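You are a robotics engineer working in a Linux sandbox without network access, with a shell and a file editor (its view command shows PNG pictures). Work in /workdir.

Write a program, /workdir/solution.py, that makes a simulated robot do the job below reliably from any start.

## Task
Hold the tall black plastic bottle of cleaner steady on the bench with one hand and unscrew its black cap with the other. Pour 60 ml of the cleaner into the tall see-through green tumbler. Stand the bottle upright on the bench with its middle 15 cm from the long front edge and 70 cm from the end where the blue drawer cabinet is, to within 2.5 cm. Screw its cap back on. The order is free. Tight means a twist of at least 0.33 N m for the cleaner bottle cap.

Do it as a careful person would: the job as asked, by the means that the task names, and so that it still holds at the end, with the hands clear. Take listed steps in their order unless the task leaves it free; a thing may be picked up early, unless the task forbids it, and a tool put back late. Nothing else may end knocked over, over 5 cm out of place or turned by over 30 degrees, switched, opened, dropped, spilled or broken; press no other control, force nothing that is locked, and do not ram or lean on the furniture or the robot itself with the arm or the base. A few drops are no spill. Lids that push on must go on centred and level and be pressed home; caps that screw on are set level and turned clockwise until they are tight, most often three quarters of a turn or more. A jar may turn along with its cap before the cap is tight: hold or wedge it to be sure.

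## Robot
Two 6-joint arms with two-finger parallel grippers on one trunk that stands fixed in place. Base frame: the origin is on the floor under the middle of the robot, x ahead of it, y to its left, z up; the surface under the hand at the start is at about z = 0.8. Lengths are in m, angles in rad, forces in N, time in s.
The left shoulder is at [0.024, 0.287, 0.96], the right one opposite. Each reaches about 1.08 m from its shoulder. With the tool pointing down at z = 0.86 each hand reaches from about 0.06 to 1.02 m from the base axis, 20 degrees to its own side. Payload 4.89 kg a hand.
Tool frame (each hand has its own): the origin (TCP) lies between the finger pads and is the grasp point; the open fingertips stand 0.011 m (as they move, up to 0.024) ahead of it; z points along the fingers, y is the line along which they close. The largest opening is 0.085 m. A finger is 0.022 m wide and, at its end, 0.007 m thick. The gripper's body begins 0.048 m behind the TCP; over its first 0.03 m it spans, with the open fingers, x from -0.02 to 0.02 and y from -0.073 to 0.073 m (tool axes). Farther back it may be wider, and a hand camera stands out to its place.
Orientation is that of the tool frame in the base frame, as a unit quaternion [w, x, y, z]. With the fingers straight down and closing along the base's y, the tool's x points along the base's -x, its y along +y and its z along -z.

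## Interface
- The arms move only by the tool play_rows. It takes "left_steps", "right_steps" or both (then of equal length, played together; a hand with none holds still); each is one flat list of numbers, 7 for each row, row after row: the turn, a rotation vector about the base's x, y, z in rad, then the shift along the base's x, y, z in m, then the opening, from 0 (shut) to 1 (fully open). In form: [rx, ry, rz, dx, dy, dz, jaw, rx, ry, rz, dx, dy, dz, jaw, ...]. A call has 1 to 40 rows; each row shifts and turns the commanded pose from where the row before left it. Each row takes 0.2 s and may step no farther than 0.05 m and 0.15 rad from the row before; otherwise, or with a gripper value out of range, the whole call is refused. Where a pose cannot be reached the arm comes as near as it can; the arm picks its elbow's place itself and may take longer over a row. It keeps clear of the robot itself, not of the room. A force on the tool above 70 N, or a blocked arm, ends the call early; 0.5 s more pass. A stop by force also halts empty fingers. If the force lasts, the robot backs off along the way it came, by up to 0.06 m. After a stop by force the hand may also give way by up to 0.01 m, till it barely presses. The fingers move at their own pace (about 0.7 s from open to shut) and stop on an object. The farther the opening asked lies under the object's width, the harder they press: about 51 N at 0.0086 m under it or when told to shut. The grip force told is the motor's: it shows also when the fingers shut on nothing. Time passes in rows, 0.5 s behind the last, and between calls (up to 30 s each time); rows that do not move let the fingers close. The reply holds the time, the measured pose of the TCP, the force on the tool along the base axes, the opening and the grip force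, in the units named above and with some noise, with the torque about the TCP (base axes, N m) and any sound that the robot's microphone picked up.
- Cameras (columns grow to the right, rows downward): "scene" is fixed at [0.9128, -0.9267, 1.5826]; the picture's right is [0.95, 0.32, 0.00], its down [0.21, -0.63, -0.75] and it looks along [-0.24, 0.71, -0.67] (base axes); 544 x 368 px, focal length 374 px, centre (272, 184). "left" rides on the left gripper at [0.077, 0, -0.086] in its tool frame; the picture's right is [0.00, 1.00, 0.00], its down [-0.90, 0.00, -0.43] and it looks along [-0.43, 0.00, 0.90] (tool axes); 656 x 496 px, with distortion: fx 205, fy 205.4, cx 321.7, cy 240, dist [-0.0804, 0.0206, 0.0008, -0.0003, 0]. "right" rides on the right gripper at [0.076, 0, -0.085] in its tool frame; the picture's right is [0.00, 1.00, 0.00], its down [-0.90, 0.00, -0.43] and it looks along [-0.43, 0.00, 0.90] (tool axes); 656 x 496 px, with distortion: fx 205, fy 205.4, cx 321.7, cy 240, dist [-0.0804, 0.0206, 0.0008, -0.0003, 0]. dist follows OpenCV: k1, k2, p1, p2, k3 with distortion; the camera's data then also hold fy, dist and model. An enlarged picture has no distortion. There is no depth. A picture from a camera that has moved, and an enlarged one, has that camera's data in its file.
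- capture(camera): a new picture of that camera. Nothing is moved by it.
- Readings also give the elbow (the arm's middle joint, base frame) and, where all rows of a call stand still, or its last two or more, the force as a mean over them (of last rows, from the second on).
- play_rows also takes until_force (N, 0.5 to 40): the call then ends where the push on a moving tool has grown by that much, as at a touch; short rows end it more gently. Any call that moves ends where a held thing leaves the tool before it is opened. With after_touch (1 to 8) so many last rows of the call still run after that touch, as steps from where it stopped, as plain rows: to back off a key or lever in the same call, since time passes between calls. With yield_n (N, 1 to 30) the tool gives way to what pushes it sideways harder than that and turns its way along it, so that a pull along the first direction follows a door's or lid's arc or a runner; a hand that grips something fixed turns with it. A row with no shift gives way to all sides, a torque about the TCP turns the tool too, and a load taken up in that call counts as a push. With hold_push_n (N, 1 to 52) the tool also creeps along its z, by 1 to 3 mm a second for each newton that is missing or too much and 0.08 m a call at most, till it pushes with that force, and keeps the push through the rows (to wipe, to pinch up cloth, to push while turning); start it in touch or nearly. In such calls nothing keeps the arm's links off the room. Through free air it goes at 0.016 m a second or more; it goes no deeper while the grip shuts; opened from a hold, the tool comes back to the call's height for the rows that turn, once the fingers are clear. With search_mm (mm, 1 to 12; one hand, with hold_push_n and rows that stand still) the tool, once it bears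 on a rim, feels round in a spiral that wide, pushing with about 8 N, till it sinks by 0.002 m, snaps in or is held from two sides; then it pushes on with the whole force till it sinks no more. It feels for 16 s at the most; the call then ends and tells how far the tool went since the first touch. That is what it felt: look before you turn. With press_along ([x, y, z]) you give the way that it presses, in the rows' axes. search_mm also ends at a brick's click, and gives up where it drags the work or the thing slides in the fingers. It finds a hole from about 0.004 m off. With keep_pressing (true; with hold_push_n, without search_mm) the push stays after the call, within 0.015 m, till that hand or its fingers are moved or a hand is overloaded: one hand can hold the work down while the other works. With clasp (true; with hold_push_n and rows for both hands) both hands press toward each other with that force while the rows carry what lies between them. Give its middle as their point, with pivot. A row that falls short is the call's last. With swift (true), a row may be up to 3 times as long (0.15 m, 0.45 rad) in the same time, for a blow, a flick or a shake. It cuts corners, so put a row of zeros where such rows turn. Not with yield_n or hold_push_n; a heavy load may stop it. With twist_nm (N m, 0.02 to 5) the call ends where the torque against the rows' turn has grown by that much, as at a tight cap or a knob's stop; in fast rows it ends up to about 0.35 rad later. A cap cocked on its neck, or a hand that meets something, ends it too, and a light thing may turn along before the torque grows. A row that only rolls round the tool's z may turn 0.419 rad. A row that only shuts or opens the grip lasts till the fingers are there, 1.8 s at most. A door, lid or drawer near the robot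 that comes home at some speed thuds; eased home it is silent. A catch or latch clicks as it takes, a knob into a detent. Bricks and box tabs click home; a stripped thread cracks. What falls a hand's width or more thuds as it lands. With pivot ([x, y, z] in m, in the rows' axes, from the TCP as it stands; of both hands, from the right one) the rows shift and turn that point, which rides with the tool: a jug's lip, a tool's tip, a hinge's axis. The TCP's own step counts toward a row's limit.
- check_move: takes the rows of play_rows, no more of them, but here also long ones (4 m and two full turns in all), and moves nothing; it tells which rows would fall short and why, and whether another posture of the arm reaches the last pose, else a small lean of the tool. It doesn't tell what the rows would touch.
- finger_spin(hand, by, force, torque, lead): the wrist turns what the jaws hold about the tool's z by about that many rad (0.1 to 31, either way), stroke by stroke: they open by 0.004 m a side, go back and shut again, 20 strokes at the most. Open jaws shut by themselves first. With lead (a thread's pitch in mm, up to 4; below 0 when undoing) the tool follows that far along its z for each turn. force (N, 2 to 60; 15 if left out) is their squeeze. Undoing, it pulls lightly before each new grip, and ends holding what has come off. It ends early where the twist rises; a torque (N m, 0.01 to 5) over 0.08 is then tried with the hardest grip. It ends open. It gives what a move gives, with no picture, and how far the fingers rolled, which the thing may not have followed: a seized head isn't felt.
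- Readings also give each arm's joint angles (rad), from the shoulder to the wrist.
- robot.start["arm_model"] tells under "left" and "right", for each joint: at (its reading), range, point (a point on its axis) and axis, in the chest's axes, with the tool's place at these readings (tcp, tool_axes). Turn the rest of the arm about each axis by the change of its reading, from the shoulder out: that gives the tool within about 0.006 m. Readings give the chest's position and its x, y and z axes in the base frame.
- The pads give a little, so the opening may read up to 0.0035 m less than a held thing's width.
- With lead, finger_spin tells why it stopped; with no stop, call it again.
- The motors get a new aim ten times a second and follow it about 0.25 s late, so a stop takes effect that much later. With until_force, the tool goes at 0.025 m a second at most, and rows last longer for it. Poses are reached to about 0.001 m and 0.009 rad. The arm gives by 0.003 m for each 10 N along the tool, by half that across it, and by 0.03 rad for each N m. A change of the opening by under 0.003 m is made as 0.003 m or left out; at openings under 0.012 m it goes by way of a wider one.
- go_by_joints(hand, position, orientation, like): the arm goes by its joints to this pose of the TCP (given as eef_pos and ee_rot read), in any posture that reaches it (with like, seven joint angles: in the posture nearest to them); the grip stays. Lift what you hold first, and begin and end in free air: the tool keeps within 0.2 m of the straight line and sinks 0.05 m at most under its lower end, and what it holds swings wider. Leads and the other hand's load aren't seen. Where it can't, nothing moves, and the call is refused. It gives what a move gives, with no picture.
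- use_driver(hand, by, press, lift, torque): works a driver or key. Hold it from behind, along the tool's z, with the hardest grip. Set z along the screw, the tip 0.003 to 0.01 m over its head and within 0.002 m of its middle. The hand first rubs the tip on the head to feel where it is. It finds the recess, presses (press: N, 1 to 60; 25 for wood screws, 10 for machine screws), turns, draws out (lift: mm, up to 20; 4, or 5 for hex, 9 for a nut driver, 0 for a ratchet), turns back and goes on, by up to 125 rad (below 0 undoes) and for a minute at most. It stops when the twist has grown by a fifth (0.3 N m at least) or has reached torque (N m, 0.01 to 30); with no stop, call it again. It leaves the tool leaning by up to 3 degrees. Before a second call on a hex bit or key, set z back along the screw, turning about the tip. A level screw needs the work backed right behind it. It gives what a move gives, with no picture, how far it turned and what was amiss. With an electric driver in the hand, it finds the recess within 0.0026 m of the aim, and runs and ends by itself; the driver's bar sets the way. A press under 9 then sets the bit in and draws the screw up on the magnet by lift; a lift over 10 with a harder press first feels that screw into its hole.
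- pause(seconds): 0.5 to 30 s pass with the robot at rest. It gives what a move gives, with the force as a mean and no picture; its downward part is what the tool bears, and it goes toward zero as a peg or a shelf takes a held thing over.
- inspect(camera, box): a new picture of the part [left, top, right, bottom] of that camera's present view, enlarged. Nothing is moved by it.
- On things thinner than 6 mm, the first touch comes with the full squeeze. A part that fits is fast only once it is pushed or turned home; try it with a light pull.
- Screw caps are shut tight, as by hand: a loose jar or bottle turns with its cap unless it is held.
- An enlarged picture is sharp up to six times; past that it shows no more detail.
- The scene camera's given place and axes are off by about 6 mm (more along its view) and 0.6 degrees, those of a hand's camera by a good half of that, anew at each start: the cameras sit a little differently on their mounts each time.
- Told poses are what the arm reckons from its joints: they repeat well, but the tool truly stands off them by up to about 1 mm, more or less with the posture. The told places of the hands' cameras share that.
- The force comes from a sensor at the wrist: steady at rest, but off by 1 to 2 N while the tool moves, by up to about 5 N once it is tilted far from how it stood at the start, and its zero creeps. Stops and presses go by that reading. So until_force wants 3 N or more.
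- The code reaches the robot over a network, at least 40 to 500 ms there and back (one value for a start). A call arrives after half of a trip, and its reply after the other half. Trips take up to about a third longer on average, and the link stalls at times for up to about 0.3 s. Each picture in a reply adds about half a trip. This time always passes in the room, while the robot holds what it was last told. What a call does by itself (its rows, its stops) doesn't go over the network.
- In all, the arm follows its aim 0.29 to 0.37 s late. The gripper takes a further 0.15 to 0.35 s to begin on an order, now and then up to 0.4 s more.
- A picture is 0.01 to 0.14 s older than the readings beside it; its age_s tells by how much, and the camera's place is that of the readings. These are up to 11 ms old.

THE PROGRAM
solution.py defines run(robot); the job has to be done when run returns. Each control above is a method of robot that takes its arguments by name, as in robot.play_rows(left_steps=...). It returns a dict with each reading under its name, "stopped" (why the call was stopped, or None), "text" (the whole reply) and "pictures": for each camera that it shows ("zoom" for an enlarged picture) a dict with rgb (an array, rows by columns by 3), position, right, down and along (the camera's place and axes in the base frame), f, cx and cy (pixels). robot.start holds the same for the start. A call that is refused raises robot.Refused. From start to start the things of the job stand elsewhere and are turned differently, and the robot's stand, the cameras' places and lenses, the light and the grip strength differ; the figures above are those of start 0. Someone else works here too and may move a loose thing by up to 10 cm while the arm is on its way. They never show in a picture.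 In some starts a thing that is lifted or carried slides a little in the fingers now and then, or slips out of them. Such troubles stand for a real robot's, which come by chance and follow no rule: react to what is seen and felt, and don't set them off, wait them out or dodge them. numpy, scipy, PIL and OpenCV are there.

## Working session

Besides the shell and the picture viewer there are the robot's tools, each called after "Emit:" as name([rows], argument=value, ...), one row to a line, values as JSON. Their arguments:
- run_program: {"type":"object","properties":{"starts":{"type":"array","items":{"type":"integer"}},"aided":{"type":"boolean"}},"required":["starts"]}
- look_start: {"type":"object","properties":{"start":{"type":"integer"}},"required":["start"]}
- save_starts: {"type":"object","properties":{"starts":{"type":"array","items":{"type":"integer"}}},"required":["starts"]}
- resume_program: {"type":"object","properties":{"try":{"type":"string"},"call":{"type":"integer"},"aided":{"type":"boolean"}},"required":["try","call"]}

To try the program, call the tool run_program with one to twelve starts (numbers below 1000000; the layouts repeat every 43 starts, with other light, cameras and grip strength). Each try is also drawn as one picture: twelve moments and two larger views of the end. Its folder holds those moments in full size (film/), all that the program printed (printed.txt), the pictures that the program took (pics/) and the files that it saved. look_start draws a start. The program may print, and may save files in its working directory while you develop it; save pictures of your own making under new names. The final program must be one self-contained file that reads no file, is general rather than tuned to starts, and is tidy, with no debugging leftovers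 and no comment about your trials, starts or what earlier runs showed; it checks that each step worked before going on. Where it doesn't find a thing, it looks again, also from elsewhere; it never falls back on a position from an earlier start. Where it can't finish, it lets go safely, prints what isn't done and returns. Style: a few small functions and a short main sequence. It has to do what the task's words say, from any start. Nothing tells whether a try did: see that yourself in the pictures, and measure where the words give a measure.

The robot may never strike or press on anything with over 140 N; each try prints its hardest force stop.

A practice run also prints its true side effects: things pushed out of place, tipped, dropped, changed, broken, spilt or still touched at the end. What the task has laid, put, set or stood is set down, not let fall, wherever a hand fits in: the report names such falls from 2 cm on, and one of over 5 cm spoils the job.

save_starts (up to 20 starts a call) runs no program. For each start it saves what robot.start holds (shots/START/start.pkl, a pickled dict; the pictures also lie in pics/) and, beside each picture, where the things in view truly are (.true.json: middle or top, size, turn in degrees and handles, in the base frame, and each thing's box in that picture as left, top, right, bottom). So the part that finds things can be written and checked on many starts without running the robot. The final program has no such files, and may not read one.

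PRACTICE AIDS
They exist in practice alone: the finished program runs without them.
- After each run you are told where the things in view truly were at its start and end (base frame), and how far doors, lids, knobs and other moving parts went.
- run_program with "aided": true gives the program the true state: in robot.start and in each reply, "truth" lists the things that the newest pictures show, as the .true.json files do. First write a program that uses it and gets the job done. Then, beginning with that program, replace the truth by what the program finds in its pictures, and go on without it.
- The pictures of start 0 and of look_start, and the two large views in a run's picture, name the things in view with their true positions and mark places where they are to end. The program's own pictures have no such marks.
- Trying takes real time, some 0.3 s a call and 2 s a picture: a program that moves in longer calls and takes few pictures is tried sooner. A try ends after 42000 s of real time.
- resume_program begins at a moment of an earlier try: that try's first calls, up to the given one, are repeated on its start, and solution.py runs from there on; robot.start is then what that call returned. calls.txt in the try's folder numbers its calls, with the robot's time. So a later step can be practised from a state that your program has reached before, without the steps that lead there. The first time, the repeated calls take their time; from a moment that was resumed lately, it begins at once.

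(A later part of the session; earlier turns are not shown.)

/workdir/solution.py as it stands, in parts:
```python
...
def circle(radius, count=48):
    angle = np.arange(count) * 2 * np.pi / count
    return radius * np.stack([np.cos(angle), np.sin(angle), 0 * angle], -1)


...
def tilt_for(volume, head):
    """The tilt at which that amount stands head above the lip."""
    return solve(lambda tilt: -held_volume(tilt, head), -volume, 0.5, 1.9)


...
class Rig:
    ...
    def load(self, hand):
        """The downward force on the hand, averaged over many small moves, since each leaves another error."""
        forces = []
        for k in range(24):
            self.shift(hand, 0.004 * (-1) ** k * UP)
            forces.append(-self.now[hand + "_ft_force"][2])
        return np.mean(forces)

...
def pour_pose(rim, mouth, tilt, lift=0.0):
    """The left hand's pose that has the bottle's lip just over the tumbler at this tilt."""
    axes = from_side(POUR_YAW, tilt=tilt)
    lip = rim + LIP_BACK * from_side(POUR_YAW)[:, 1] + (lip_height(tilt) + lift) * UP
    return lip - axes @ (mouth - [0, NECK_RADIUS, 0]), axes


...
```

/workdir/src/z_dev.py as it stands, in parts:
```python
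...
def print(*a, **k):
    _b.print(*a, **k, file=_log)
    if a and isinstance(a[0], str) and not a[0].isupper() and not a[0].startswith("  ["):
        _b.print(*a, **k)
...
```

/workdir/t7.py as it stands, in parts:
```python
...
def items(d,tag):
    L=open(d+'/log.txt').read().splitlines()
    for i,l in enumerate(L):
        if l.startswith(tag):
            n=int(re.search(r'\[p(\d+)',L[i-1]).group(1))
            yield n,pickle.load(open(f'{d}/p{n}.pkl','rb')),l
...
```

Emit:
run_program(starts=[129,132,133,134,135,136,137,138,139,140,141,142])

```text
start 129: the program ran to its end; ended at 317 s after 148 calls; force stops 0; side effects: none; picture: runs/037_start129/film.png
truly, at the start (base frame, m): cleaner bottle middle [0.579, -0.015, 0.882], turned -36.0 degrees; rinse tumbler middle [0.947, 0.118, 0.846], turned -90.0 degrees; front bench strip top [0.53, -0.05, 0.8], turned -90.0 degrees; cleaner bottle cap middle [0.579, -0.015, 0.962], turned -36.0 degrees
truly, at the end (base frame, m): cleaner bottle middle [0.532, -0.149, 0.882], turned -37.0 degrees; rinse tumbler middle [0.947, 0.118, 0.846], turned -90.0 degrees; front bench strip top [0.53, -0.05, 0.8], turned -90.0 degrees; cleaner bottle cap middle [0.532, -0.149, 0.962], turned -50.0 degrees; airbrush handle middle [0.757, 0.024, 0.806], turned -6.0 degrees; big cleaning brush middle [0.789, -0.13, 0.804], turned -4.0 degrees; small cleaning brush middle [0.774, -0.117, 0.803], turned -51.0 degrees; airbrush body middle [0.806, 0.003, 0.808], turned 101.0 degrees; air valve middle [0.786, 0.069, 0.806], turned 51.0 degrees; small plastic cup middle [0.817, -0.052, 0.816], turned -90.0 degrees; paper towel middle [0.825, -0.032, 0.803], its own corners [[0.7, 0.106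, 0.8], [0.697, -0.148, 0.8], [0.949, -0.177, 0.8], [0.944, 0.09, 0.833]], 100% lying open; needle guide middle [0.829, 0.061, 0.803], turned -174.0 degrees; wooden clay tool middle [0.824, -0.199, 0.805], turned -94.0 degrees; blue paintbrush middle [0.839, -0.136, 0.803], turned -58.0 degrees; steel pick middle [0.831, -0.217, 0.803], turned -85.0 degrees; sculpting spatula middle [0.839, -0.228, 0.802], turned -84.0 degrees
truly, parts that move: turntable plate turns from 0 (shut) to 360 (open) degrees: 0 at the start, 0 to 0 on the way, 0 at the end; regulator knob turns from 0 (shut) to 280 (open) degrees: 0 at the start, 0 to 0 on the way, 0 at the end; spray trigger slides from 0 (shut) to 3 (open) mm: -0 at the start, -0 to -0 on the way, -0 at the end; pliers handle turns from 0 (shut) to 28 (open) degrees: -0 at the start, -0 to -0 on the way, -0 at the end
Poured 58 ml.
Done.

start 132: the program ran to its end; ended at 616 s after 252 calls; force stops 0; side effects: none; picture: runs/037_start132/film.png
truly, at the start (base frame, m): cleaner bottle middle [0.587, 0.001, 0.882], turned -118.0 degrees; rinse tumbler middle [0.947, 0.118, 0.846], turned -90.0 degrees; front bench strip top [0.53, -0.05, 0.8], turned -90.0 degrees; cleaner bottle cap middle [0.587, 0.001, 0.962], turned -118.0 degrees; spout cap middle [0.918, -0.365, 0.931], turned -90.0 degrees; wooden clay tool middle [0.824, -0.199, 0.805], turned -94.0 degrees
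truly, at the end (base frame, m): cleaner bottle middle [0.533, -0.158, 0.882], turned -129.0 degrees; rinse tumbler middle [0.947, 0.118, 0.846], turned -90.0 degrees; front bench strip top [0.53, -0.05, 0.8], turned -90.0 degrees; cleaner bottle cap middle [0.533, -0.158, 0.962], turned 14.0 degrees; airbrush handle middle [0.757, 0.024, 0.806], turned -6.0 degrees; big cleaning brush middle [0.789, -0.13, 0.804], turned -4.0 degrees; small cleaning brush middle [0.774, -0.117, 0.803], turned -51.0 degrees; airbrush body middle [0.806, 0.003, 0.808], turned 101.0 degrees; air valve middle [0.786, 0.069, 0.806], turned 51.0 degrees; small plastic cup middle [0.817, -0.052, 0.816], turned -90.0 degrees; paper towel middle [0.825, -0.032, 0.803], its own corners [[0.7, 0.106, 0.8], [0.697, -0.148, 0.8], [0.949, -0.177, 0.8], [0.944, 0.09, 0.833]], 100% lying open; wooden clay tool middle [0.824, -0.199, 0.805], turned -94.0 degrees; needle guide middle [0.829, 0.061, 0.803], turned -174.0 degrees; blue paintbrush middle [0.839, -0.136, 0.803], turned -58.0 degrees; steel pick middle [0.831, -0.217, 0.803], turned -85.0 degrees; sculpting spatula middle [0.839, -0.228, 0.802], turned -84.0 degrees
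truly, parts that move: turntable plate turns from 0 (shut) to 360 (open) degrees: 0 at the start, 0 to 0 on the way, 0 at the end; spray trigger slides from 0 (shut) to 3 (open) mm: -0 at the start, -0 to -0 on the way, -0 at the end; regulator knob turns from 0 (shut) to 280 (open) degrees: 0 at the start, 0 to 0 on the way, 0 at the end; pliers handle turns from 0 (shut) to 28 (open) degrees: -0 at the start, -0 to -0 on the way, -0 at the end
Poured 59 ml.
The cap has to be picked up: the right hand lost its hold.
Done.

start 133: the program ran to its end; ended at 339 s after 151 calls; force stops 0; side effects: none; picture: runs/037_start133/film.png
truly, at the start (base frame, m): cleaner bottle middle [0.599, -0.034, 0.882], turned -101.0 degrees; rinse tumbler middle [0.947, 0.068, 0.846], turned -90.0 degrees; front bench strip top [0.53, -0.1, 0.8], turned -90.0 degrees; cleaner bottle cap middle [0.599, -0.034, 0.962], turned -101.0 degrees; spray trigger middle [0.825, 0.5, 0.897], slid to -0.0 (shut 0.0, open 0.003)
truly, at the end (base frame, m): cleaner bottle middle [0.537, -0.193, 0.882], turned -94.0 degrees; rinse tumbler middle [0.947, 0.068, 0.846], turned -90.0 degrees; front bench strip top [0.53, -0.1, 0.8], turned -90.0 degrees; cleaner bottle cap middle [0.537, -0.193, 0.962], turned -95.0 degrees; airbrush handle middle [0.757, -0.026, 0.806], turned -6.0 degrees; big cleaning brush middle [0.789, -0.18, 0.804], turned -4.0 degrees; small cleaning brush middle [0.774, -0.167, 0.803], turned -51.0 degrees; airbrush body middle [0.806, -0.047, 0.808], turned 101.0 degrees; air valve middle [0.786, 0.019, 0.806], turned 51.0 degrees; small plastic cup middle [0.817, -0.102, 0.816], turned -90.0 degrees; paper towel middle [0.825,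 -0.082, 0.803], its own corners [[0.7, 0.056, 0.8], [0.697, -0.198, 0.8], [0.949, -0.227, 0.8], [0.944, 0.04, 0.833]], 100% lying open; needle guide middle [0.829, 0.011, 0.803], turned -174.0 degrees; wooden clay tool middle [0.824, -0.249, 0.805], turned -94.0 degrees; blue paintbrush middle [0.839, -0.186, 0.803], turned -58.0 degrees; steel pick middle [0.831, -0.267, 0.803], turned -85.0 degrees; sculpting spatula middle [0.839, -0.278, 0.802], turned -84.0 degrees
truly, parts that move: spray trigger slides from 0 (shut) to 3 (open) mm: -0 at the start, -0 to -0 on the way, -0 at the end; turntable plate turns from 0 (shut) to 360 (open) degrees: 0 at the start, 0 to 0 on the way, 0 at the end; regulator knob turns from 0 (shut) to 280 (open) degrees: 0 at the start, 0 to 0 on the way, 0 at the end; compressor power key slides from 0 (shut) to 2 (open) mm: -0 at the start, -0 to -0 on the way, -0 at the end; pliers handle turns from 0 (shut) to 28 (open) degrees: -0 at the start, -0 to -0 on the way, -0 at the end
Poured 61 ml.
Done.

start 134: the program ran to its end; ended at 399 s after 164 calls; force stops 0; side effects: none; picture: runs/037_start134/film.png
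truly, at the start (base frame, m): cleaner bottle middle [0.507, -0.066, 0.882], turned 151.0 degrees; rinse tumbler middle [0.897, 0.069, 0.846], turned -90.0 degrees; front bench strip top [0.48, -0.1, 0.8], turned -90.0 degrees; cleaner bottle cap middle [0.507, -0.066, 0.962], turned 151.0 degrees; wooden clay tool middle [0.774, -0.249, 0.805], turned -94.0 degrees; big cleaning brush middle [0.739, -0.18, 0.804], turned -4.0 degrees; small cleaning brush middle [0.724, -0.167, 0.803], turned -51.0 degrees
truly, at the end (base frame, m): cleaner bottle middle [0.486, -0.205, 0.882], turned 156.0 degrees; rinse tumbler middle [0.897, 0.069, 0.846], turned -90.0 degrees; front bench strip top [0.48, -0.1, 0.8], turned -90.0 degrees; cleaner bottle cap middle [0.486, -0.205, 0.962], turned 142.0 degrees; airbrush handle middle [0.707, -0.026, 0.806], turned -6.0 degrees; big cleaning brush middle [0.739, -0.18, 0.804], turned -4.0 degrees; small cleaning brush middle [0.724, -0.167, 0.803], turned -51.0 degrees; airbrush body middle [0.756, -0.047, 0.808], turned 101.0 degrees; air valve middle [0.736, 0.019, 0.806], turned 51.0 degrees; small plastic cup middle [0.767, -0.102, 0.816], turned -90.0 degrees; paper towel middle [0.775, -0.081, 0.802], its own corners [[0.65, 0.056, 0.8], [0.647, -0.198, 0.8], [0.899, -0.227, 0.8], [0.893, 0.04, 0.834]], 100% lying open; wooden clay tool middle [0.774, -0.249, 0.805], turned -94.0 degrees; needle guide middle [0.779, 0.011, 0.803], turned -174.0 degrees; blue paintbrush middle [0.789, -0.186, 0.803], turned -58.0 degrees; steel pick middle [0.781, -0.267, 0.803], turned -85.0 degrees; sculpting spatula middle [0.789, -0.277, 0.802], turned -84.0 degrees
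truly, parts that move: turntable plate turns from 0 (shut) to 360 (open) degrees: 0 at the start, 0 to 0 on the way, 0 at the end; spray trigger slides from 0 (shut) to 3 (open) mm: -0 at the start, -0 to -0 on the way, -0 at the end; regulator knob turns from 0 (shut) to 280 (open) degrees: 0 at the start, 0 to 0 on the way, 0 at the end; drain lever turns from 0 (shut) to 90 (open) degrees: -0 at the start, -0 to -0 on the way, -0 at the end; compressor power key slides from 0 (shut) to 2 (open) mm: -0 at the start, -0 to -0 on the way, -0 at the end; pliers handle turns from 0 (shut) to 28 (open) degrees: -0 at the start, -0 to -0 on the way, -0 at the end
Poured 59 ml.
Done.

start 135: the program ran to its end; ended at 344 s after 160 calls; force stops 0; side effects: none; picture: runs/037_start135/film.png
truly, at the start (base frame, m): cleaner bottle middle [0.642, -0.103, 0.882], turned 99.0 degrees; rinse tumbler middle [0.997, 0.019, 0.846], turned -90.0 degrees; front bench strip top [0.58, -0.15, 0.8], turned -90.0 degrees; cleaner bottle cap middle [0.642, -0.103, 0.962], turned 99.0 degrees
truly, at the end (base frame, m): cleaner bottle middle [0.581, -0.246, 0.882], turned 87.0 degrees; rinse tumbler middle [0.997, 0.019, 0.846], turned -90.0 degrees; front bench strip top [0.58, -0.15, 0.8], turned -90.0 degrees; cleaner bottle cap middle [0.581, -0.246, 0.962], turned 78.0 degrees; airbrush handle middle [0.807, -0.076, 0.806], turned -6.0 degrees; big cleaning brush middle [0.839, -0.23, 0.804], turned -4.0 degrees; small cleaning brush middle [0.824, -0.217, 0.803], turned -51.0 degrees; airbrush body middle [0.856, -0.097, 0.808], turned 101.0 degrees; air valve middle [0.836, -0.031, 0.806], turned 51.0 degrees; small plastic cup middle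 [0.867, -0.152, 0.816], turned -90.0 degrees; paper towel middle [0.875, -0.131, 0.803], its own corners [[0.75, 0.006, 0.8], [0.747, -0.248, 0.8], [0.999, -0.277, 0.8], [0.994, -0.01, 0.833]], 100% lying open; needle guide middle [0.879, -0.039, 0.803], turned -174.0 degrees; wooden clay tool middle [0.874, -0.299, 0.805], turned -94.0 degrees; blue paintbrush middle [0.889, -0.236, 0.803], turned -58.0 degrees; steel pick middle [0.881, -0.317, 0.803], turned -85.0 degrees; sculpting spatula middle [0.889, -0.327, 0.802], turned -84.0 degrees
truly, parts that move: turntable plate turns from 0 (shut) to 360 (open) degrees: 0 at the start, 0 to 0 on the way, 0 at the end; spray trigger slides from 0 (shut) to 3 (open) mm: -0 at the start, -0 to -0 on the way, -0 at the end; pliers handle turns from 0 (shut) to 28 (open) degrees: -0 at the start, -0 to -0 on the way, -0 at the end
Poured 61 ml.
Done.

start 136: the program ran to its end; ended at 380 s after 160 calls; force stops 0; side effects: none; picture: runs/037_start136/film.png
truly, at the start (base frame, m): cleaner bottle middle [0.498, 0.041, 0.882], turned 84.0 degrees; rinse tumbler middle [0.847, 0.168, 0.846], turned -90.0 degrees; front bench strip top [0.43, 0.0, 0.8], turned -90.0 degrees; cleaner bottle cap middle [0.498, 0.041, 0.962], turned 84.0 degrees; airbrush handle middle [0.657, 0.074, 0.806], turned -6.0 degrees; air valve middle [0.686, 0.119, 0.806], turned 51.0 degrees; needle case middle [0.734, 0.194, 0.808], turned 69.0 degrees; spring guide middle [0.706, 0.102, 0.805], turned 9.0 degrees; spout cap middle [0.818, -0.315, 0.931], turned -90.0 degrees; needle guide middle [0.729, 0.111, 0.803], turned -174.0 degrees; airbrush body middle [0.706, 0.053, 0.808], turned 101.0 degrees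; green paint jar cap middle [0.847, 0.236, 0.872], turned -15.0 degrees; small plastic cup middle [0.717, -0.002, 0.816], turned -90.0 degrees; wooden clay tool middle [0.724, -0.149, 0.805], turned -94.0 degrees; paper towel middle [0.725, 0.018, 0.803], its own corners [[0.6, 0.156, 0.8], [0.597, -0.098, 0.8], [0.849, -0.127, 0.8], [0.844, 0.14, 0.833]], 100% lying open; teal paint bottle cap middle [0.889, 0.211, 0.897], turned -90.0 degrees
truly, at the end (base frame, m): cleaner bottle middle [0.425, -0.101, 0.882], turned 85.0 degrees; rinse tumbler middle [0.847, 0.168, 0.846], turned -90.0 degrees; front bench strip top [0.43, 0.0, 0.8], turned -90.0 degrees; cleaner bottle cap middle [0.425, -0.101, 0.962], turned 69.0 degrees; airbrush handle middle [0.657, 0.074, 0.806], turned -6.0 degrees; big cleaning brush middle [0.689, -0.08, 0.804], turned -4.0 degrees; small cleaning brush middle [0.674, -0.067, 0.803], turned -51.0 degrees; airbrush body middle [0.706, 0.053, 0.808], turned 101.0 degrees; air valve middle [0.686, 0.119, 0.806], turned 51.0 degrees; small plastic cup middle [0.717, -0.002, 0.816], turned -90.0 degrees; paper towel middle [0.725, 0.018, 0.802], its own corners [[0.6, 0.156, 0.8], [0.597, -0.098, 0.8], [0.849, -0.127, 0.8], [0.843, 0.14, 0.833]], 100% lying open; needle guide middle [0.729, 0.111, 0.803], turned -174.0 degrees; wooden clay tool middle [0.724, -0.149, 0.805], turned -94.0 degrees; blue paintbrush middle [0.739, -0.086, 0.803], turned -58.0 degrees; steel pick middle [0.731, -0.167, 0.803], turned -85.0 degrees; sculpting spatula middle [0.739, -0.178, 0.802], turned -84.0 degrees
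truly, parts that move: turntable plate turns from 0 (shut) to 360 (open) degrees: 0 at the start, 0 to 0 on the way, 0 at the end; spray trigger slides from 0 (shut) to 3 (open) mm: -0 at the start, -0 to -0 on the way, -0 at the end; regulator knob turns from 0 (shut) to 280 (open) degrees: 0 at the start, 0 to 0 on the way, 0 at the end; compressor power key slides from 0 (shut) to 2 (open) mm: -0 at the start, -0 to -0 on the way, -0 at the end; pliers handle turns from 0 (shut) to 28 (open) degrees: -0 at the start, -0 to -0 on the way, -0 at the end
Poured 61 ml.
Done.

start 137: the program ran to its end; ended at 378 s after 148 calls; force stops 0; side effects: none; picture: runs/037_start137/film.png
truly, at the start (base frame, m): cleaner bottle middle [0.655, 0.065, 0.882], turned 33.0 degrees; rinse tumbler middle [1.047, 0.168, 0.846], turned -90.0 degrees; front bench strip top [0.63, 0.0, 0.8], turned -90.0 degrees; cleaner bottle cap middle [0.655, 0.065, 0.962], turned 33.0 degrees
truly, at the end (base frame, m): cleaner bottle middle [0.632, -0.101, 0.882], turned 25.0 degrees; rinse tumbler middle [1.047, 0.168, 0.846], turned -90.0 degrees; front bench strip top [0.63, 0.0, 0.8], turned -90.0 degrees; cleaner bottle cap middle [0.632, -0.101, 0.962], turned 15.0 degrees; airbrush handle middle [0.857, 0.074, 0.806], turned -6.0 degrees; big cleaning brush middle [0.889, -0.08, 0.804], turned -4.0 degrees; small cleaning brush middle [0.874, -0.067, 0.803], turned -51.0 degrees; airbrush body middle [0.906, 0.053, 0.808], turned 101.0 degrees; air valve middle [0.886, 0.119, 0.806], turned 51.0 degrees; small plastic cup middle [0.917, -0.002, 0.816], turned -90.0 degrees; paper towel middle [0.925, 0.018, 0.803], its own corners [[0.8, 0.156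, 0.8], [0.797, -0.098, 0.8], [1.049, -0.127, 0.8], [1.044, 0.14, 0.833]], 100% lying open; wooden clay tool middle [0.924, -0.149, 0.805], turned -94.0 degrees; needle guide middle [0.929, 0.111, 0.803], turned -174.0 degrees; blue paintbrush middle [0.939, -0.086, 0.803], turned -58.0 degrees; steel pick middle [0.931, -0.167, 0.803], turned -85.0 degrees; sculpting spatula middle [0.939, -0.178, 0.802], turned -84.0 degrees
truly, parts that move: turntable plate turns from 0 (shut) to 360 (open) degrees: 0 at the start, 0 to 0 on the way, 0 at the end; spray trigger slides from 0 (shut) to 3 (open) mm: -0 at the start, -0 to -0 on the way, -0 at the end; pliers handle turns from 0 (shut) to 28 (open) degrees: -0 at the start, -0 to -0 on the way, -0 at the end
Poured 59 ml.
Done.

start 138: the program ran to its end; ended at 371 s after 161 calls; force stops 0; side effects: none; picture: runs/037_start138/film.png
truly, at the start (base frame, m): cleaner bottle middle [0.494, 0.089, 0.882], turned -121.0 degrees; rinse tumbler middle [0.897, 0.219, 0.846], turned -90.0 degrees; front bench strip top [0.48, 0.05, 0.8], turned -90.0 degrees; cleaner bottle cap middle [0.494, 0.089, 0.962], turned -121.0 degrees; spout cap middle [0.868, -0.265, 0.931], turned -90.0 degrees; needle case middle [0.784, 0.245, 0.808], turned 69.0 degrees; wooden clay tool middle [0.774, -0.099, 0.805], turned -94.0 degrees; spray trigger middle [0.775, 0.65, 0.897], slid to -0.0 (shut 0.0, open 0.003); air valve middle [0.736, 0.169, 0.806], turned 51.0 degrees; sculpting spatula middle [0.789, -0.127, 0.802], turned -84.0 degrees; steel pick middle [0.781, -0.117, 0.803], turned -85.0 degrees; pliers handle middle [0.804, -0.148, 0.806], turned to -0.0 degrees (shut 0.0, open 28.0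); whole airbrush middle [0.764, 0.65, 0.877], turned -90.0 degrees
truly, at the end (base frame, m): cleaner bottle middle [0.486, -0.045, 0.882], turned -130.0 degrees; rinse tumbler middle [0.897, 0.219, 0.846], turned -90.0 degrees; front bench strip top [0.48, 0.05, 0.8], turned -90.0 degrees; cleaner bottle cap middle [0.486, -0.045, 0.962], turned -156.0 degrees; airbrush handle middle [0.707, 0.124, 0.806], turned -6.0 degrees; big cleaning brush middle [0.739, -0.03, 0.804], turned -4.0 degrees; small cleaning brush middle [0.724, -0.017, 0.803], turned -51.0 degrees; airbrush body middle [0.756, 0.103, 0.808], turned 101.0 degrees; air valve middle [0.736, 0.169, 0.806], turned 51.0 degrees; small plastic cup middle [0.767, 0.048, 0.816], turned -90.0 degrees; paper towel middle [0.775, 0.069, 0.803], its own corners [[0.65, 0.206, 0.8], [0.647, -0.048, 0.8], [0.899, -0.077, 0.8], [0.894, 0.19, 0.833]], 100% lying open; needle guide middle [0.779, 0.161, 0.803], turned -174.0 degrees; wooden clay tool middle [0.774, -0.099, 0.805], turned -94.0 degrees; blue paintbrush middle [0.789, -0.036, 0.803], turned -58.0 degrees; steel pick middle [0.781, -0.117, 0.803], turned -85.0 degrees; sculpting spatula middle [0.789, -0.127, 0.802], turned -84.0 degrees
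truly, parts that move: spray trigger slides from 0 (shut) to 3 (open) mm: -0 at the start, -0 to -0 on the way, -0 at the end; pliers handle turns from 0 (shut) to 28 (open) degrees: -0 at the start, -0 to -0 on the way, -0 at the end; turntable plate turns from 0 (shut) to 360 (open) degrees: 0 at the start, 0 to 0 on the way, 0 at the end; regulator knob turns from 0 (shut) to 280 (open) degrees: 0 at the start, 0 to 0 on the way, 0 at the end
Poured 61 ml.
Done.

start 139: the program ran to its end; ended at 352 s after 148 calls; force stops 0; side effects: none; picture: runs/037_start139/film.png
truly, at the start (base frame, m): cleaner bottle middle [0.596, -0.084, 0.882], turned 139.0 degrees; rinse tumbler middle [0.947, 0.018, 0.846], turned -90.0 degrees; front bench strip top [0.53, -0.15, 0.8], turned -90.0 degrees; cleaner bottle cap middle [0.596, -0.084, 0.962], turned 139.0 degrees
truly, at the end (base frame, m): cleaner bottle middle [0.534, -0.249, 0.882], turned 134.0 degrees; rinse tumbler middle [0.947, 0.018, 0.846], turned -90.0 degrees; front bench strip top [0.53, -0.15, 0.8], turned -90.0 degrees; cleaner bottle cap middle [0.534, -0.249, 0.962], turned 118.0 degrees; airbrush handle middle [0.757, -0.076, 0.806], turned -6.0 degrees; big cleaning brush middle [0.789, -0.23, 0.804], turned -4.0 degrees; small cleaning brush middle [0.774, -0.217, 0.803], turned -51.0 degrees; airbrush body middle [0.806, -0.097, 0.808], turned 101.0 degrees; air valve middle [0.786, -0.031, 0.806], turned 51.0 degrees; small plastic cup middle [0.817, -0.153, 0.816], turned -139.0 degrees; paper towel middle [0.825, -0.132, 0.803], its own corners [[0.7, 0.006, 0.8], [0.697, -0.248, 0.8], [0.949, -0.277, 0.8], [0.944, -0.01, 0.833]], 100% lying open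; needle guide middle [0.829, -0.039, 0.803], turned -174.0 degrees; wooden clay tool middle [0.824, -0.299, 0.805], turned -94.0 degrees; blue paintbrush middle [0.839, -0.236, 0.803], turned -58.0 degrees; steel pick middle [0.831, -0.317, 0.803], turned -85.0 degrees; sculpting spatula middle [0.839, -0.328, 0.802], turned -84.0 degrees
truly, parts that move: turntable plate turns from 0 (shut) to 360 (open) degrees: 0 at the start, 0 to 0 on the way, 0 at the end; spray trigger slides from 0 (shut) to 3 (open) mm: -0 at the start, -0 to -0 on the way, -0 at the end; regulator knob turns from 0 (shut) to 280 (open) degrees: 0 at the start, 0 to 0 on the way, 0 at the end; compressor power key slides from 0 (shut) to 2 (open) mm: -0 at the start, -0 to -0 on the way, -0 at the end; pliers handle turns from 0 (shut) to 28 (open) degrees: -0 at the start, -0 to -0 on the way, -0 at the end
Poured 58 ml.
Done.

start 140: the program ran to its end; ended at 324 s after 148 calls; force stops 0; side effects: none; picture: runs/037_start140/film.png
truly, at the start (base frame, m): cleaner bottle middle [0.499, -0.01, 0.882], turned -166.0 degrees; rinse tumbler middle [0.847, 0.119, 0.846], turned -90.0 degrees; front bench strip top [0.43, -0.05, 0.8], turned -90.0 degrees; cleaner bottle cap middle [0.499, -0.01, 0.962], turned -166.0 degrees; air valve middle [0.686, 0.069, 0.806], turned 51.0 degrees; needle case middle [0.734, 0.145, 0.808], turned 69.0 degrees; airbrush handle middle [0.657, 0.024, 0.806], turned -6.0 degrees; green paint jar cap middle [0.847, 0.186, 0.872], turned -15.0 degrees
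truly, at the end (base frame, m): cleaner bottle middle [0.428, -0.149, 0.882], turned -166.0 degrees; rinse tumbler middle [0.847, 0.119, 0.846], turned -90.0 degrees; front bench strip top [0.43, -0.05, 0.8], turned -90.0 degrees; cleaner bottle cap middle [0.428, -0.149, 0.962], turned -165.0 degrees; airbrush handle middle [0.657, 0.024, 0.806], turned -6.0 degrees; big cleaning brush middle [0.689, -0.13, 0.804], turned -4.0 degrees; small cleaning brush middle [0.674, -0.117, 0.803], turned -51.0 degrees; airbrush body middle [0.706, 0.003, 0.808], turned 101.0 degrees; air valve middle [0.686, 0.069, 0.806], turned 51.0 degrees; small plastic cup middle [0.727, -0.057, 0.816], turned -3.0 degrees; paper towel middle [0.725, -0.031, 0.802], its own corners [[0.6, 0.106, 0.8], [0.597, -0.148, 0.8], [0.849, -0.177, 0.8], [0.842, 0.09, 0.834]], 100% lying open; needle guide middle [0.729, 0.061, 0.803], turned -174.0 degrees; wooden clay tool middle [0.724, -0.199, 0.805], turned -94.0 degrees; blue paintbrush middle [0.739, -0.135, 0.803], turned -57.0 degrees; steel pick middle [0.731, -0.217, 0.803], turned -85.0 degrees; sculpting spatula middle [0.739, -0.227, 0.802], turned -84.0 degrees
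truly, parts that move: turntable plate turns from 0 (shut) to 360 (open) degrees: 0 at the start, 0 to 0 on the way, 0 at the end; spray trigger slides from 0 (shut) to 3 (open) mm: -0 at the start, -0 to -0 on the way, -0 at the end; regulator knob turns from 0 (shut) to 280 (open) degrees: 0 at the start, 0 to 0 on the way, 0 at the end; compressor power key slides from 0 (shut) to 2 (open) mm: -0 at the start, -0 to -0 on the way, -0 at the end; drain lever turns from 0 (shut) to 90 (open) degrees: -0 at the start, -0 to -0 on the way, -0 at the end; pliers handle turns from 0 (shut) to 28 (open) degrees: -0 at the start, -0 to -0 on the way, -0 at the end
Poured 57 ml.
Done.

start 141: the program ran to its end; ended at 317 s after 147 calls; force stops 0; side effects: none; picture: runs/037_start141/film.png
truly, at the start (base frame, m): cleaner bottle middle [0.494, 0.044, 0.882], turned -79.0 degrees; rinse tumbler middle [0.897, 0.168, 0.846], turned -90.0 degrees; front bench strip top [0.48, 0.0, 0.8], turned -90.0 degrees; cleaner bottle cap middle [0.494, 0.044, 0.962], turned -79.0 degrees; wooden clay tool middle [0.774, -0.149, 0.805], turned -94.0 degrees; spout cap middle [0.868, -0.315, 0.931], turned -90.0 degrees; sculpting spatula middle [0.789, -0.178, 0.802], turned -84.0 degrees; steel pick middle [0.781, -0.167, 0.803], turned -85.0 degrees; small cleaning brush middle [0.724, -0.067, 0.803], turned -51.0 degrees; big cleaning brush middle [0.739, -0.08, 0.804], turned -4.0 degrees; pliers handle middle [0.804, -0.198, 0.806], turned to -0.0 degrees (shut 0.0, open 28.0); pliers middle [0.797, -0.214, 0.805], turned -73.0 degrees
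truly, at the end (base frame, m): cleaner bottle middle [0.492, -0.102, 0.882], turned -93.0 degrees; rinse tumbler middle [0.897, 0.168, 0.846], turned -90.0 degrees; front bench strip top [0.48, 0.0, 0.8], turned -90.0 degrees; cleaner bottle cap middle [0.492, -0.102, 0.962], turned -91.0 degrees; airbrush handle middle [0.707, 0.074, 0.806], turned -6.0 degrees; big cleaning brush middle [0.739, -0.08, 0.804], turned -4.0 degrees; small cleaning brush middle [0.724, -0.067, 0.803], turned -51.0 degrees; airbrush body middle [0.756, 0.053, 0.808], turned 101.0 degrees; air valve middle [0.736, 0.119, 0.806], turned 51.0 degrees; small plastic cup middle [0.767, -0.002, 0.816], turned -90.0 degrees; paper towel middle [0.775, 0.018, 0.803], its own corners [[0.65, 0.156, 0.8], [0.647, -0.098, 0.8], [0.899, -0.127, 0.8], [0.894, 0.14, 0.833]], 100% lying open; needle guide middle [0.779, 0.111, 0.803], turned -174.0 degrees; wooden clay tool middle [0.774, -0.149, 0.805], turned -94.0 degrees; blue paintbrush middle [0.789, -0.086, 0.803], turned -58.0 degrees; steel pick middle [0.781, -0.167, 0.803], turned -85.0 degrees; sculpting spatula middle [0.789, -0.178, 0.802], turned -84.0 degrees
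truly, parts that move: pliers handle turns from 0 (shut) to 28 (open) degrees: -0 at the start, -0 to -0 on the way, -0 at the end; turntable plate turns from 0 (shut) to 360 (open) degrees: 0 at the start, 0 to 0 on the way, 0 at the end; regulator knob turns from 0 (shut) to 280 (open) degrees: 0 at the start, 0 to 0 on the way, 0 at the end; spray trigger slides from 0 (shut) to 3 (open) mm: -0 at the start, -0 to -0 on the way, -0 at the end
Poured 61 ml.
Done.

start 142: the program ran to its end; ended at 342 s after 164 calls; force stops 0; side effects: none; picture: runs/037_start142/film.png
truly, at the start (base frame, m): cleaner bottle middle [0.534, -0.058, 0.882], turned -96.0 degrees; rinse tumbler middle [0.947, 0.069, 0.846], turned -90.0 degrees; front bench strip top [0.53, -0.1, 0.8], turned -90.0 degrees; cleaner bottle cap middle [0.534, -0.058, 0.962], turned -96.0 degrees; spout cap middle [0.918, -0.415, 0.931], turned -90.0 degrees; blank toy head middle [0.78, -0.735, 0.914], turned -90.0 degrees; sculpting spatula middle [0.839, -0.277, 0.802], turned -84.0 degrees; wooden clay tool middle [0.824, -0.249, 0.805], turned -94.0 degrees; pliers handle middle [0.854, -0.298, 0.806], turned to -0.0 degrees (shut 0.0, open 28.0); pliers middle [0.847, -0.313, 0.805], turned -73.0 degrees; steel pick middle [0.831, -0.267, 0.803], turned -85.0 degrees; wash bottle middle [0.955, -0.415, 0.885], turned -90.0 degrees
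truly, at the end (base frame, m): cleaner bottle middle [0.535, -0.192, 0.882], turned -94.0 degrees; rinse tumbler middle [0.947, 0.069, 0.846], turned -90.0 degrees; front bench strip top [0.53, -0.1, 0.8], turned -90.0 degrees; cleaner bottle cap middle [0.535, -0.192, 0.962], turned -110.0 degrees; airbrush handle middle [0.757, -0.026, 0.806], turned -6.0 degrees; big cleaning brush middle [0.789, -0.18, 0.804], turned -4.0 degrees; airbrush body middle [0.806, -0.047, 0.808], turned 101.0 degrees; air valve middle [0.786, 0.019, 0.806], turned 51.0 degrees; small plastic cup middle [0.817, -0.102, 0.816], turned -90.0 degrees; paper towel middle [0.825, -0.081, 0.803], its own corners [[0.7, 0.056, 0.8], [0.697, -0.198, 0.8], [0.949, -0.227, 0.8], [0.943, 0.04, 0.833]], 100% lying open; needle guide middle [0.829, 0.011, 0.803], turned -174.0 degrees; wooden clay tool middle [0.824, -0.249, 0.805], turned -94.0 degrees; steel pick middle [0.831, -0.267, 0.803], turned -85.0 degrees; sculpting spatula middle [0.839, -0.277, 0.802], turned -84.0 degrees; needle case middle [0.834, 0.095, 0.808], turned 69.0 degrees; pliers handle middle [0.854, -0.298, 0.806], turned to -0.0 degrees (shut 0.0, open 28.0)
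truly, parts that move: pliers handle turns from 0 (shut) to 28 (open) degrees: -0 at the start, -0 to -0 on the way, -0 at the end; turntable plate turns from 0 (shut) to 360 (open) degrees: 0 at the start, 0 to 0 on the way, 0 at the end; spray trigger slides from 0 (shut) to 3 (open) mm: -0 at the start, -0 to -0 on the way, -0 at the end; regulator knob turns from 0 (shut) to 280 (open) degrees: 0 at the start, 0 to 0 on the way, 0 at the end; compressor power key slides from 0 (shut) to 2 (open) mm: -0 at the start, -0 to -0 on the way, -0 at the end
Poured 59 ml.
Done.
```

```bash
cd /workdir; ls runs | tail -14; ls runs/037_start140 runs/037_start140/pics runs/037_start140/film; cat runs/037_start140/calls.txt | cut -c1-220 | sed -n 84,148p
```

```text
036_start74
036_start75
037_start129
037_start132
037_start133
037_start134
037_start135
037_start136
037_start137
037_start138
037_start139
037_start140
037_start141
037_start142
runs/037_start140:
calls.txt
film
film.png
pics
printed.txt
solution.py

runs/037_start140/film:
00_0s.png
01_19s.png
02_30s.png
03_46s.png
04_66s.png
05_82s.png
06_93s.png
07_148s.png
08_177s.png
09_209s.png
10_242s.png
11_324s.png

runs/037_start140/pics:
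000_left.json
000_left.png
000_right.json
000_right.png
000_scene.json
000_scene.png
002_right.json
002_right.png
004_right.json
004_right.png
007_right.json
007_right.png
010_zoom.json
010_zoom.png
011_zoom.json
011_zoom.png
018_right.json
018_right.png
020_right.json
020_right.png
023_right.json
023_right.png
025_right.json
025_right.png
056_right.json
056_right.png
058_right.json
058_right.png
097_right.json
097_right.png
111_zoom.json
111_zoom.png
112_zoom.json
112_zoom.png
115_zoom.json
115_zoom.png
116_zoom.json
116_zoom.png
119_zoom.json
119_zoom.png
120_zoom.json
120_zoom.png
127_zoom.json
127_zoom.png
130_zoom.json
130_zoom.png
131_zoom.json
131_zoom.png
133_zoom.json
133_zoom.png
134_zoom.json
134_zoom.png
141_zoom.json
141_zoom.png
152_right.json
152_right.png
155_right.json
155_right.png
176_right.json
176_right.png
84 100.6 s play_rows
85 101.5 s play_rows
86 140.6 s finger_spin
87 141.8 s play_rows
88 145.7 s play_rows
89 148.4 s play_rows
90 152.3 s play_rows
91 156.1 s play_rows
92 156.2 s inspect
93 156.5 s inspect
94 164.0 s play_rows
95 164.1 s inspect
96 164.7 s inspect
97 166.3 s play_rows
98 166.3 s inspect
99 166.9 s inspect
100 168.6 s play_rows
101 173.5 s play_rows
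102 177.1 s pause
103 180.2 s play_rows
104 183.8 s pause
105 183.9 s inspect
106 188.0 s play_rows
107 188.1 s inspect
108 188.7 s inspect
109 190.4 s play_rows
110 190.4 s inspect
111 191.1 s inspect
112 192.7 s play_rows
113 198.1 s play_rows
114 201.7 s pause
115 204.8 s play_rows
116 208.4 s pause
117 208.5 s inspect
118 209.4 s play_rows
119 212.5 s play_rows
120 218.6 s play_rows
121 227.3 s play_rows
122 228.9 s play_rows
123 230.4 s play_rows
124 232.9 s play_rows
125 235.6 s play_rows
126 235.7 s capture
127 236.7 s play_rows
128 237.9 s play_rows
129 238.0 s capture
130 241.8 s play_rows
131 243.9 s play_rows
132 246.0 s play_rows
133 265.2 s play_rows
134 266.1 s play_rows
135 267.2 s play_rows
136 268.7 s play_rows
137 269.8 s play_rows
138 271.9 s play_rows
139 272.8 s play_rows
140 312.4 s finger_spin
141 313.9 s play_rows
142 314.8 s play_rows
143 317.3 s play_rows
144 318.6 s play_rows
145 321.0 s play_rows
146 322.3 s play_rows
147 322.4 s capture
148 324.2 s play_rows
```

View /workdir/runs/037_start140/film.png

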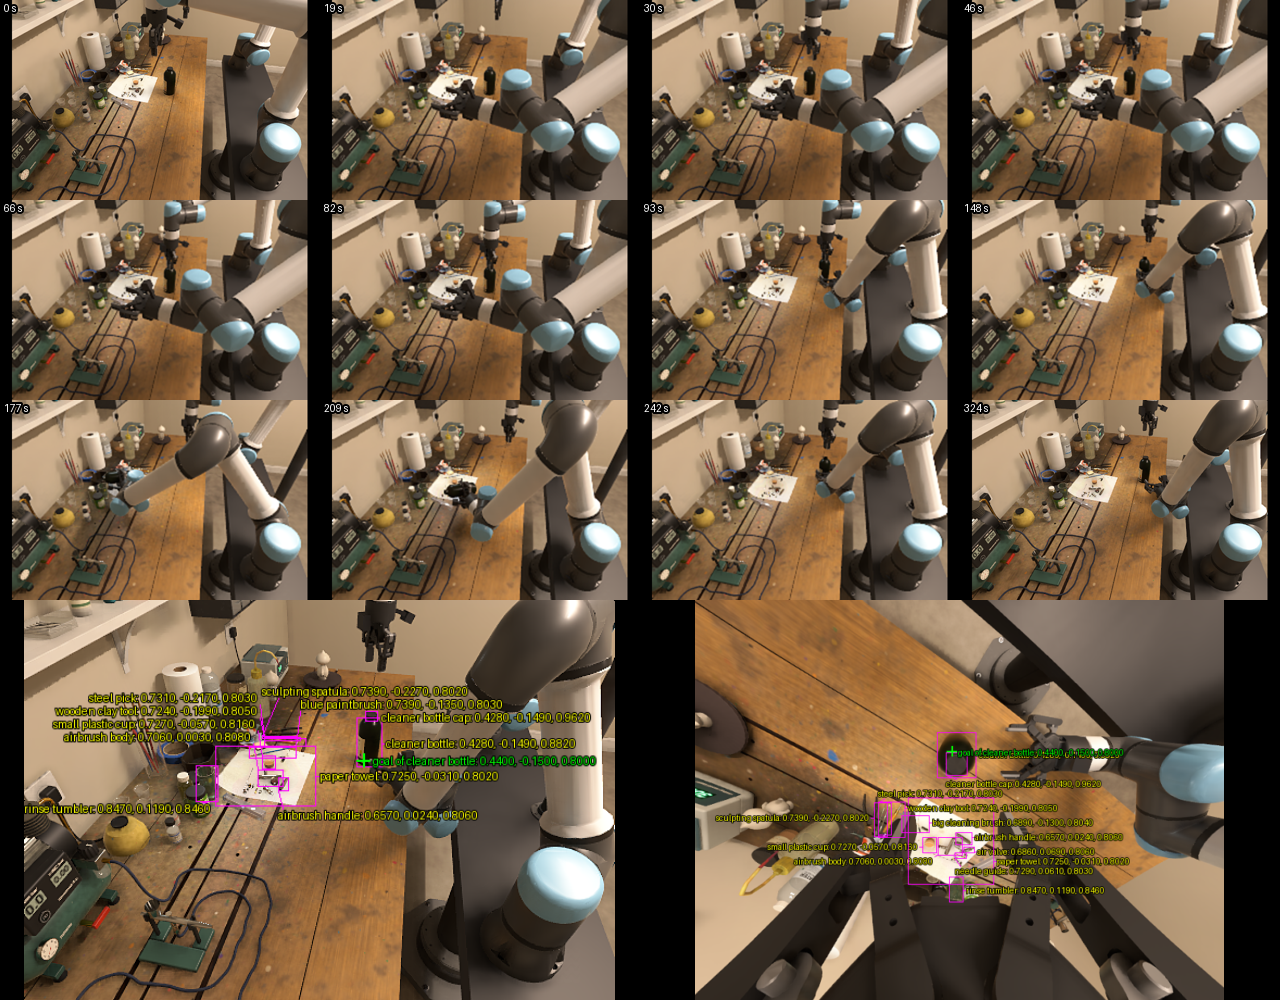

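```bash
cd /workdir; python3 - <<'E'
import json,glob
import numpy as np
seen={}
for f in glob.glob('shots/*/pics/*.true.json')+glob.glob('start0/pics/*.true.json'):
    j=json.load(open(f)); L=j if isinstance(j,list) else j.get('things',j)
    d={t['name']:t for t in L}
    if 'rinse tumbler' not in d: continue
    c=np.array(d['rinse tumbler']['centre'])
    for n,t in d.items():
        if 'centre' in t and n not in seen:
            r=np.array(t['centre'])-c; 
            if np.hypot(*r[:2])<0.33: seen[n]=(np.round(r[:2],3),round(t['centre'][2],3),t.get('size'))
for n,v in seen.items(): print(n,v)
import solution as s
rim=np.array([0,0,0.8915])
for vol in (200,250,300,350,400):
    rest=min(s.tilt_for(vol,0)-0.12,1.35)
    p,ax=s.pour_pose(rim,s.MOUTH,rest)
    foot=p+ax@(s.MOUTH-[s.BOTTLE_HEIGHT,0,0])
    pts=foot+s.circle(0.034,72)@ax[:,[1,2,0]].T
    cup=np.array([-0.13,-0.171])
    dxy=np.linalg.norm(pts[:,:2]-cup,axis=1)
    print(vol,round(rest,2),'tcp',np.round(p,3),'foot',np.round(foot,3),'lowest',round(pts[:,2].min(),3),'nearest to cup',round(dxy.min(),3),'at z',round(pts[dxy.argmin(),2],3))
E
```

```text
rinse tumbler (array([0., 0.]), 0.846, [0.049, 0.049, 0.092])
small cleaning brush (array([-0.173, -0.235]), 0.803, [0.028, 0.004, 0.091])
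big cleaning brush (array([-0.158, -0.248]), 0.804, [0.009, 0.008, 0.098])
small plastic cup (array([-0.13, -0.17]), 0.816, [0.039, 0.039, 0.032])
blue paintbrush (array([-0.108, -0.254]), 0.803, [0.006, 0.005, 0.163])
makeup sponge (array([-0.059, -0.272]), 0.806, None)
paper scrap (array([-0.055, -0.304]), 0.801, None)
needle case (array([-0.113,  0.026]), 0.808, [0.019, 0.016, 0.136])
green paint jar cap (array([0.   , 0.068]), 0.872, [0.051, 0.051, 0.013])
air valve (array([-0.161, -0.049]), 0.806, [0.011, 0.011, 0.036])
airbrush handle (array([-0.19 , -0.094]), 0.806, [0.012, 0.012, 0.062])
spring guide (array([-0.141, -0.066]), 0.805, [0.009, 0.009, 0.014])
blue paint bottle cap (array([0.018, 0.177]), 0.865, [0.022, 0.022, 0.013])
needle guide (array([-0.118, -0.057]), 0.803, [0.006, 0.005, 0.043])
teal paint bottle cap (array([0.042, 0.043]), 0.897, [0.028, 0.028, 0.013])
green paint jar (array([0.   , 0.068]), 0.837, [0.053, 0.053, 0.075])
airbrush body (array([-0.141, -0.115]), 0.808, [0.065, 0.024, 0.074])
red paint bottle cap (array([0.048, 0.127]), 0.865, [0.022, 0.022, 0.013])
blue paint bottle (array([0.018, 0.177]), 0.834, [0.03, 0.03, 0.068])
200 1.35 tcp [-0.06  -0.074  0.912] foot [-0.12  -0.117  0.896] lowest 0.862 nearest to cup 0.04 at z 0.919
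250 1.32 tcp [-0.06  -0.074  0.911] foot [-0.12  -0.116  0.892] lowest 0.859 nearest to cup 0.04 at z 0.915
300 1.26 tcp [-0.059 -0.073  0.908] foot [-0.118 -0.115  0.885] lowest 0.853 nearest to cup 0.041 at z 0.91
350 1.19 tcp [-0.058 -0.072  0.906] foot [-0.116 -0.113  0.878] lowest 0.847 nearest to cup 0.042 at z 0.904
400 1.1 tcp [-0.057 -0.07   0.903] foot [-0.112 -0.109  0.869] lowest 0.838 nearest to cup 0.045 at z 0.893
```

```bash
cd /workdir; for s in 129 132 133 134 135 136 137 138 139 140 141 142; do python3 - <<E
import json,glob,numpy as np
out=[]
for f in sorted(glob.glob('runs/037_start$s/pics/*zoom.json')):
    j=json.load(open(f)); out.append((f.split('/')[-1][:3],np.round(j['position'],3).tolist(), round(float(np.arcsin(abs(j['right'][2]))),2)))
print($s,[(a,c) for a,b,c in out])
E
done; cat runs/037_start140/pics/141_zoom.json; cat t7.py mont.py
```

```text
129 [('010', 0.0), ('011', 0.0), ('110', 0.0), ('111', 0.0), ('114', 1.34), ('115', 1.34), ('118', 1.34), ('119', 1.34), ('126', 1.34), ('129', 1.34), ('130', 1.34), ('132', 1.34), ('133', 1.34), ('140', 1.34)]
132 [('011', 0.0), ('012', 0.0), ('112', 0.0), ('113', 0.0), ('116', 1.31), ('117', 1.31), ('120', 1.31), ('121', 1.31), ('128', 1.31), ('132', 1.31), ('135', 1.31), ('136', 1.31), ('138', 1.31), ('139', 1.31), ('147', 1.3), ('149', 1.3), ('150', 1.3), ('152', 1.3), ('153', 1.3), ('161', 1.31)]
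133 [('011', 0.0), ('012', 0.0), ('111', 0.0), ('112', 0.0), ('115', 1.34), ('116', 1.34), ('119', 1.34), ('120', 1.34), ('127', 1.34), ('131', 1.34), ('133', 1.34), ('134', 1.34), ('136', 1.34), ('137', 1.34), ('144', 1.34)]
134 [('011', 0.0), ('012', 0.0), ('113', 0.01), ('114', 0.01), ('117', 1.34), ('118', 1.34), ('120', 1.34), ('121', 1.34), ('129', 1.34), ('132', 1.34), ('136', 1.34), ('137', 1.34), ('139', 1.34), ('140', 1.34), ('147', 1.34), ('149', 1.34), ('150', 1.34), ('153', 1.34), ('154', 1.34), ('161', 1.34)]
135 [('010', 0.0), ('011', 0.0), ('111', 0.0), ('112', 0.0), ('115', 1.34), ('116', 1.34), ('118', 1.34), ('119', 1.34), ('127', 1.35), ('129', 1.35), ('130', 1.35), ('132', 1.35), ('133', 1.35), ('140', 1.35), ('143', 1.35), ('144', 1.35), ('146', 1.35), ('147', 1.35), ('154', 1.34)]
136 [('011', 0.0), ('012', 0.0), ('113', 0.0), ('114', 0.0), ('117', 1.34), ('118', 1.34), ('120', 1.34), ('121', 1.34), ('129', 1.34), ('131', 1.34), ('132', 1.34), ('134', 1.34), ('135', 1.34), ('142', 1.35), ('145', 1.34), ('146', 1.34), ('148', 1.34), ('149', 1.34), ('156', 1.34)]
137 [('011', 0.0), ('012', 0.0), ('116', 0.0), ('117', 0.0), ('120', 1.33), ('121', 1.33), ('123', 1.33), ('124', 1.33), ('131', 1.34), ('134', 1.34), ('135', 1.34), ('137', 1.34), ('138', 1.34), ('145', 1.34)]
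138 [('009', 0.0), ('010', 0.0), ('111', 0.0), ('112', 0.0), ('115', 1.34), ('116', 1.34), ('119', 1.34), ('120', 1.34), ('128', 1.34), ('131', 1.34), ('135', 1.34), ('136', 1.34), ('138', 1.34), ('139', 1.34), ('146', 1.34), ('149', 1.34), ('150', 1.34), ('152', 1.34), ('153', 1.34), ('160', 1.34)]
139 [('011', 0.0), ('012', 0.0), ('113', 0.0), ('114', 0.0), ('117', 1.34), ('118', 1.34), ('120', 1.34), ('121', 1.34), ('129', 1.35), ('131', 1.35), ('132', 1.35), ('134', 1.35), ('135', 1.35), ('142', 1.35)]
140 [('010', 0.0), ('011', 0.0), ('111', 0.0), ('112', 0.0), ('115', 1.31), ('116', 1.31), ('119', 1.31), ('120', 1.31), ('127', 1.32), ('130', 1.32), ('131', 1.32), ('133', 1.32), ('134', 1.32), ('141', 1.32)]
141 [('010', 0.0), ('011', 0.0), ('110', 0.0), ('111', 0.0), ('114', 1.34), ('115', 1.34), ('118', 1.34), ('119', 1.34), ('126', 1.34), ('129', 1.34), ('130', 1.34), ('132', 1.34), ('133', 1.34), ('140', 1.34)]
142 [('010', 0.0), ('011', 0.0), ('110', 0.0), ('112', 0.0), ('114', 1.33), ('115', 1.33), ('118', 1.33), ('119', 1.33), ('127', 1.33), ('130', 1.33), ('134', 1.33), ('135', 1.33), ('137', 1.33), ('138', 1.33), ('145', 1.33), ('147', 1.33), ('148', 1.33), ('151', 1.33), ('152', 1.33), ('159', 1.33)]
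{"position": [0.6224, 0.2458, 0.932], "right": [-0.1821, -0.1726, 0.968], "down": [-0.9259, -0.3013, -0.228], "along": [0.3309, -0.9378, -0.1049], "f": 868.2, "cx": 788.5, "cy": 929.0, "age_s": 0.04}from sol import *
import glob,re,pickle,sys
np.set_printoptions(precision=1,suppress=True,linewidth=200)
def pose(r,h='left'):
    return np.array(r[h+'_eef_pos']),Rotation.from_quat(np.roll(r[h+'_ee_rot'],-1)).as_matrix()
def items(d,tag):
    L=open(d+'/log.txt').read().splitlines()
    for i,l in enumerate(L):
        if l.startswith(tag):
            n=int(re.search(r'\[p(\d+)',L[i-1]).group(1))
            yield n,pickle.load(open(f'{d}/p{n}.pkl','rb')),l
def T(r,name): return [np.array(t['centre']) for t in r['truth'] if t['name']==name][0]
def neck2(pic,guess,turn):
    neck = [(radius, height - NECK[1][1]) for radius, height in NECK]
    points, normals = outline(pic, neck, guess, turn)
    scale = pixels_per_mm(pic,guess)
    gray=gaussian_filter(pic['rgb'].astype(np.float32).mean(-1),0.15*scale)
    def score(m):
        px=project(pic,m+points)
        return np.nan_to_num(sample(gray,px+0.25*scale*normals)-sample(gray,px-0.25*scale*normals)).clip(0,None).__pow__(0.7).mean()
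    best=max((climb(score,guess+k*(guess-pic['position']),[0.001]*3) for k in (0,-0.05,-0.1)),key=lambda b:b[1])
    return best
if __name__=='__main__':
  for s in (0,3,5,6,7,8):
    d=f'runs/017_start{s}'
    out=[]
    for n,(p,r),l in list(items(d,'MOUTH'))[:4]:
        here,ax=pose(r);true=T(r,'cleaner bottle')+0.0825*ax[:,0]
        m,sc=fit_neck(p,here+ax@MOUTH,ax[:,[1,2,0]])
        m2,_=neck2(p,m,ax[:,[1,2,0]])
        out.append(np.r_[(m-true)@ax,(m2-true)@ax]*1000)
    print(s,'upright',out[0],'tilted',out[3])
    for n,(p,r),l in list(items(d,'NEAR'))[:3]:
        here,ax=pose(r);true=T(r,'rinse tumbler')+0.046*UP
        m,sc=fit_rim(p,spot_rims(p,true,0.02,1)[0])
        print('    rim',(m-true)@ax*1000,round(sc,2),end='')
    print()
import sys,cv2,numpy as np
def mont(files,out,cols=3,scale=1.0,label=True):
    ims=[]
    for f in files:
        im=cv2.imread(f) if isinstance(f,str) else f
        im=cv2.resize(im,None,fx=scale,fy=scale,interpolation=cv2.INTER_CUBIC if scale>1 else cv2.INTER_AREA)
        if label and isinstance(f,str): cv2.putText(im,f[-32:],(3,12),0,0.4,(0,255,255),1)
        ims.append(im)
    h=max(i.shape[0] for i in ims);w=max(i.shape[1] for i in ims)
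    rows=(len(ims)+cols-1)//cols
    M=np.zeros((rows*h,cols*w,3),np.uint8)
    for k,i in enumerate(ims): M[k//cols*h:k//cols*h+i.shape[0],k%cols*w:k%cols*w+i.shape[1]]=i
    cv2.imwrite(out,M)
if __name__=='__main__':
    mont(sys.argv[4:],sys.argv[1],int(sys.argv[2]),float(sys.argv[3]))
```

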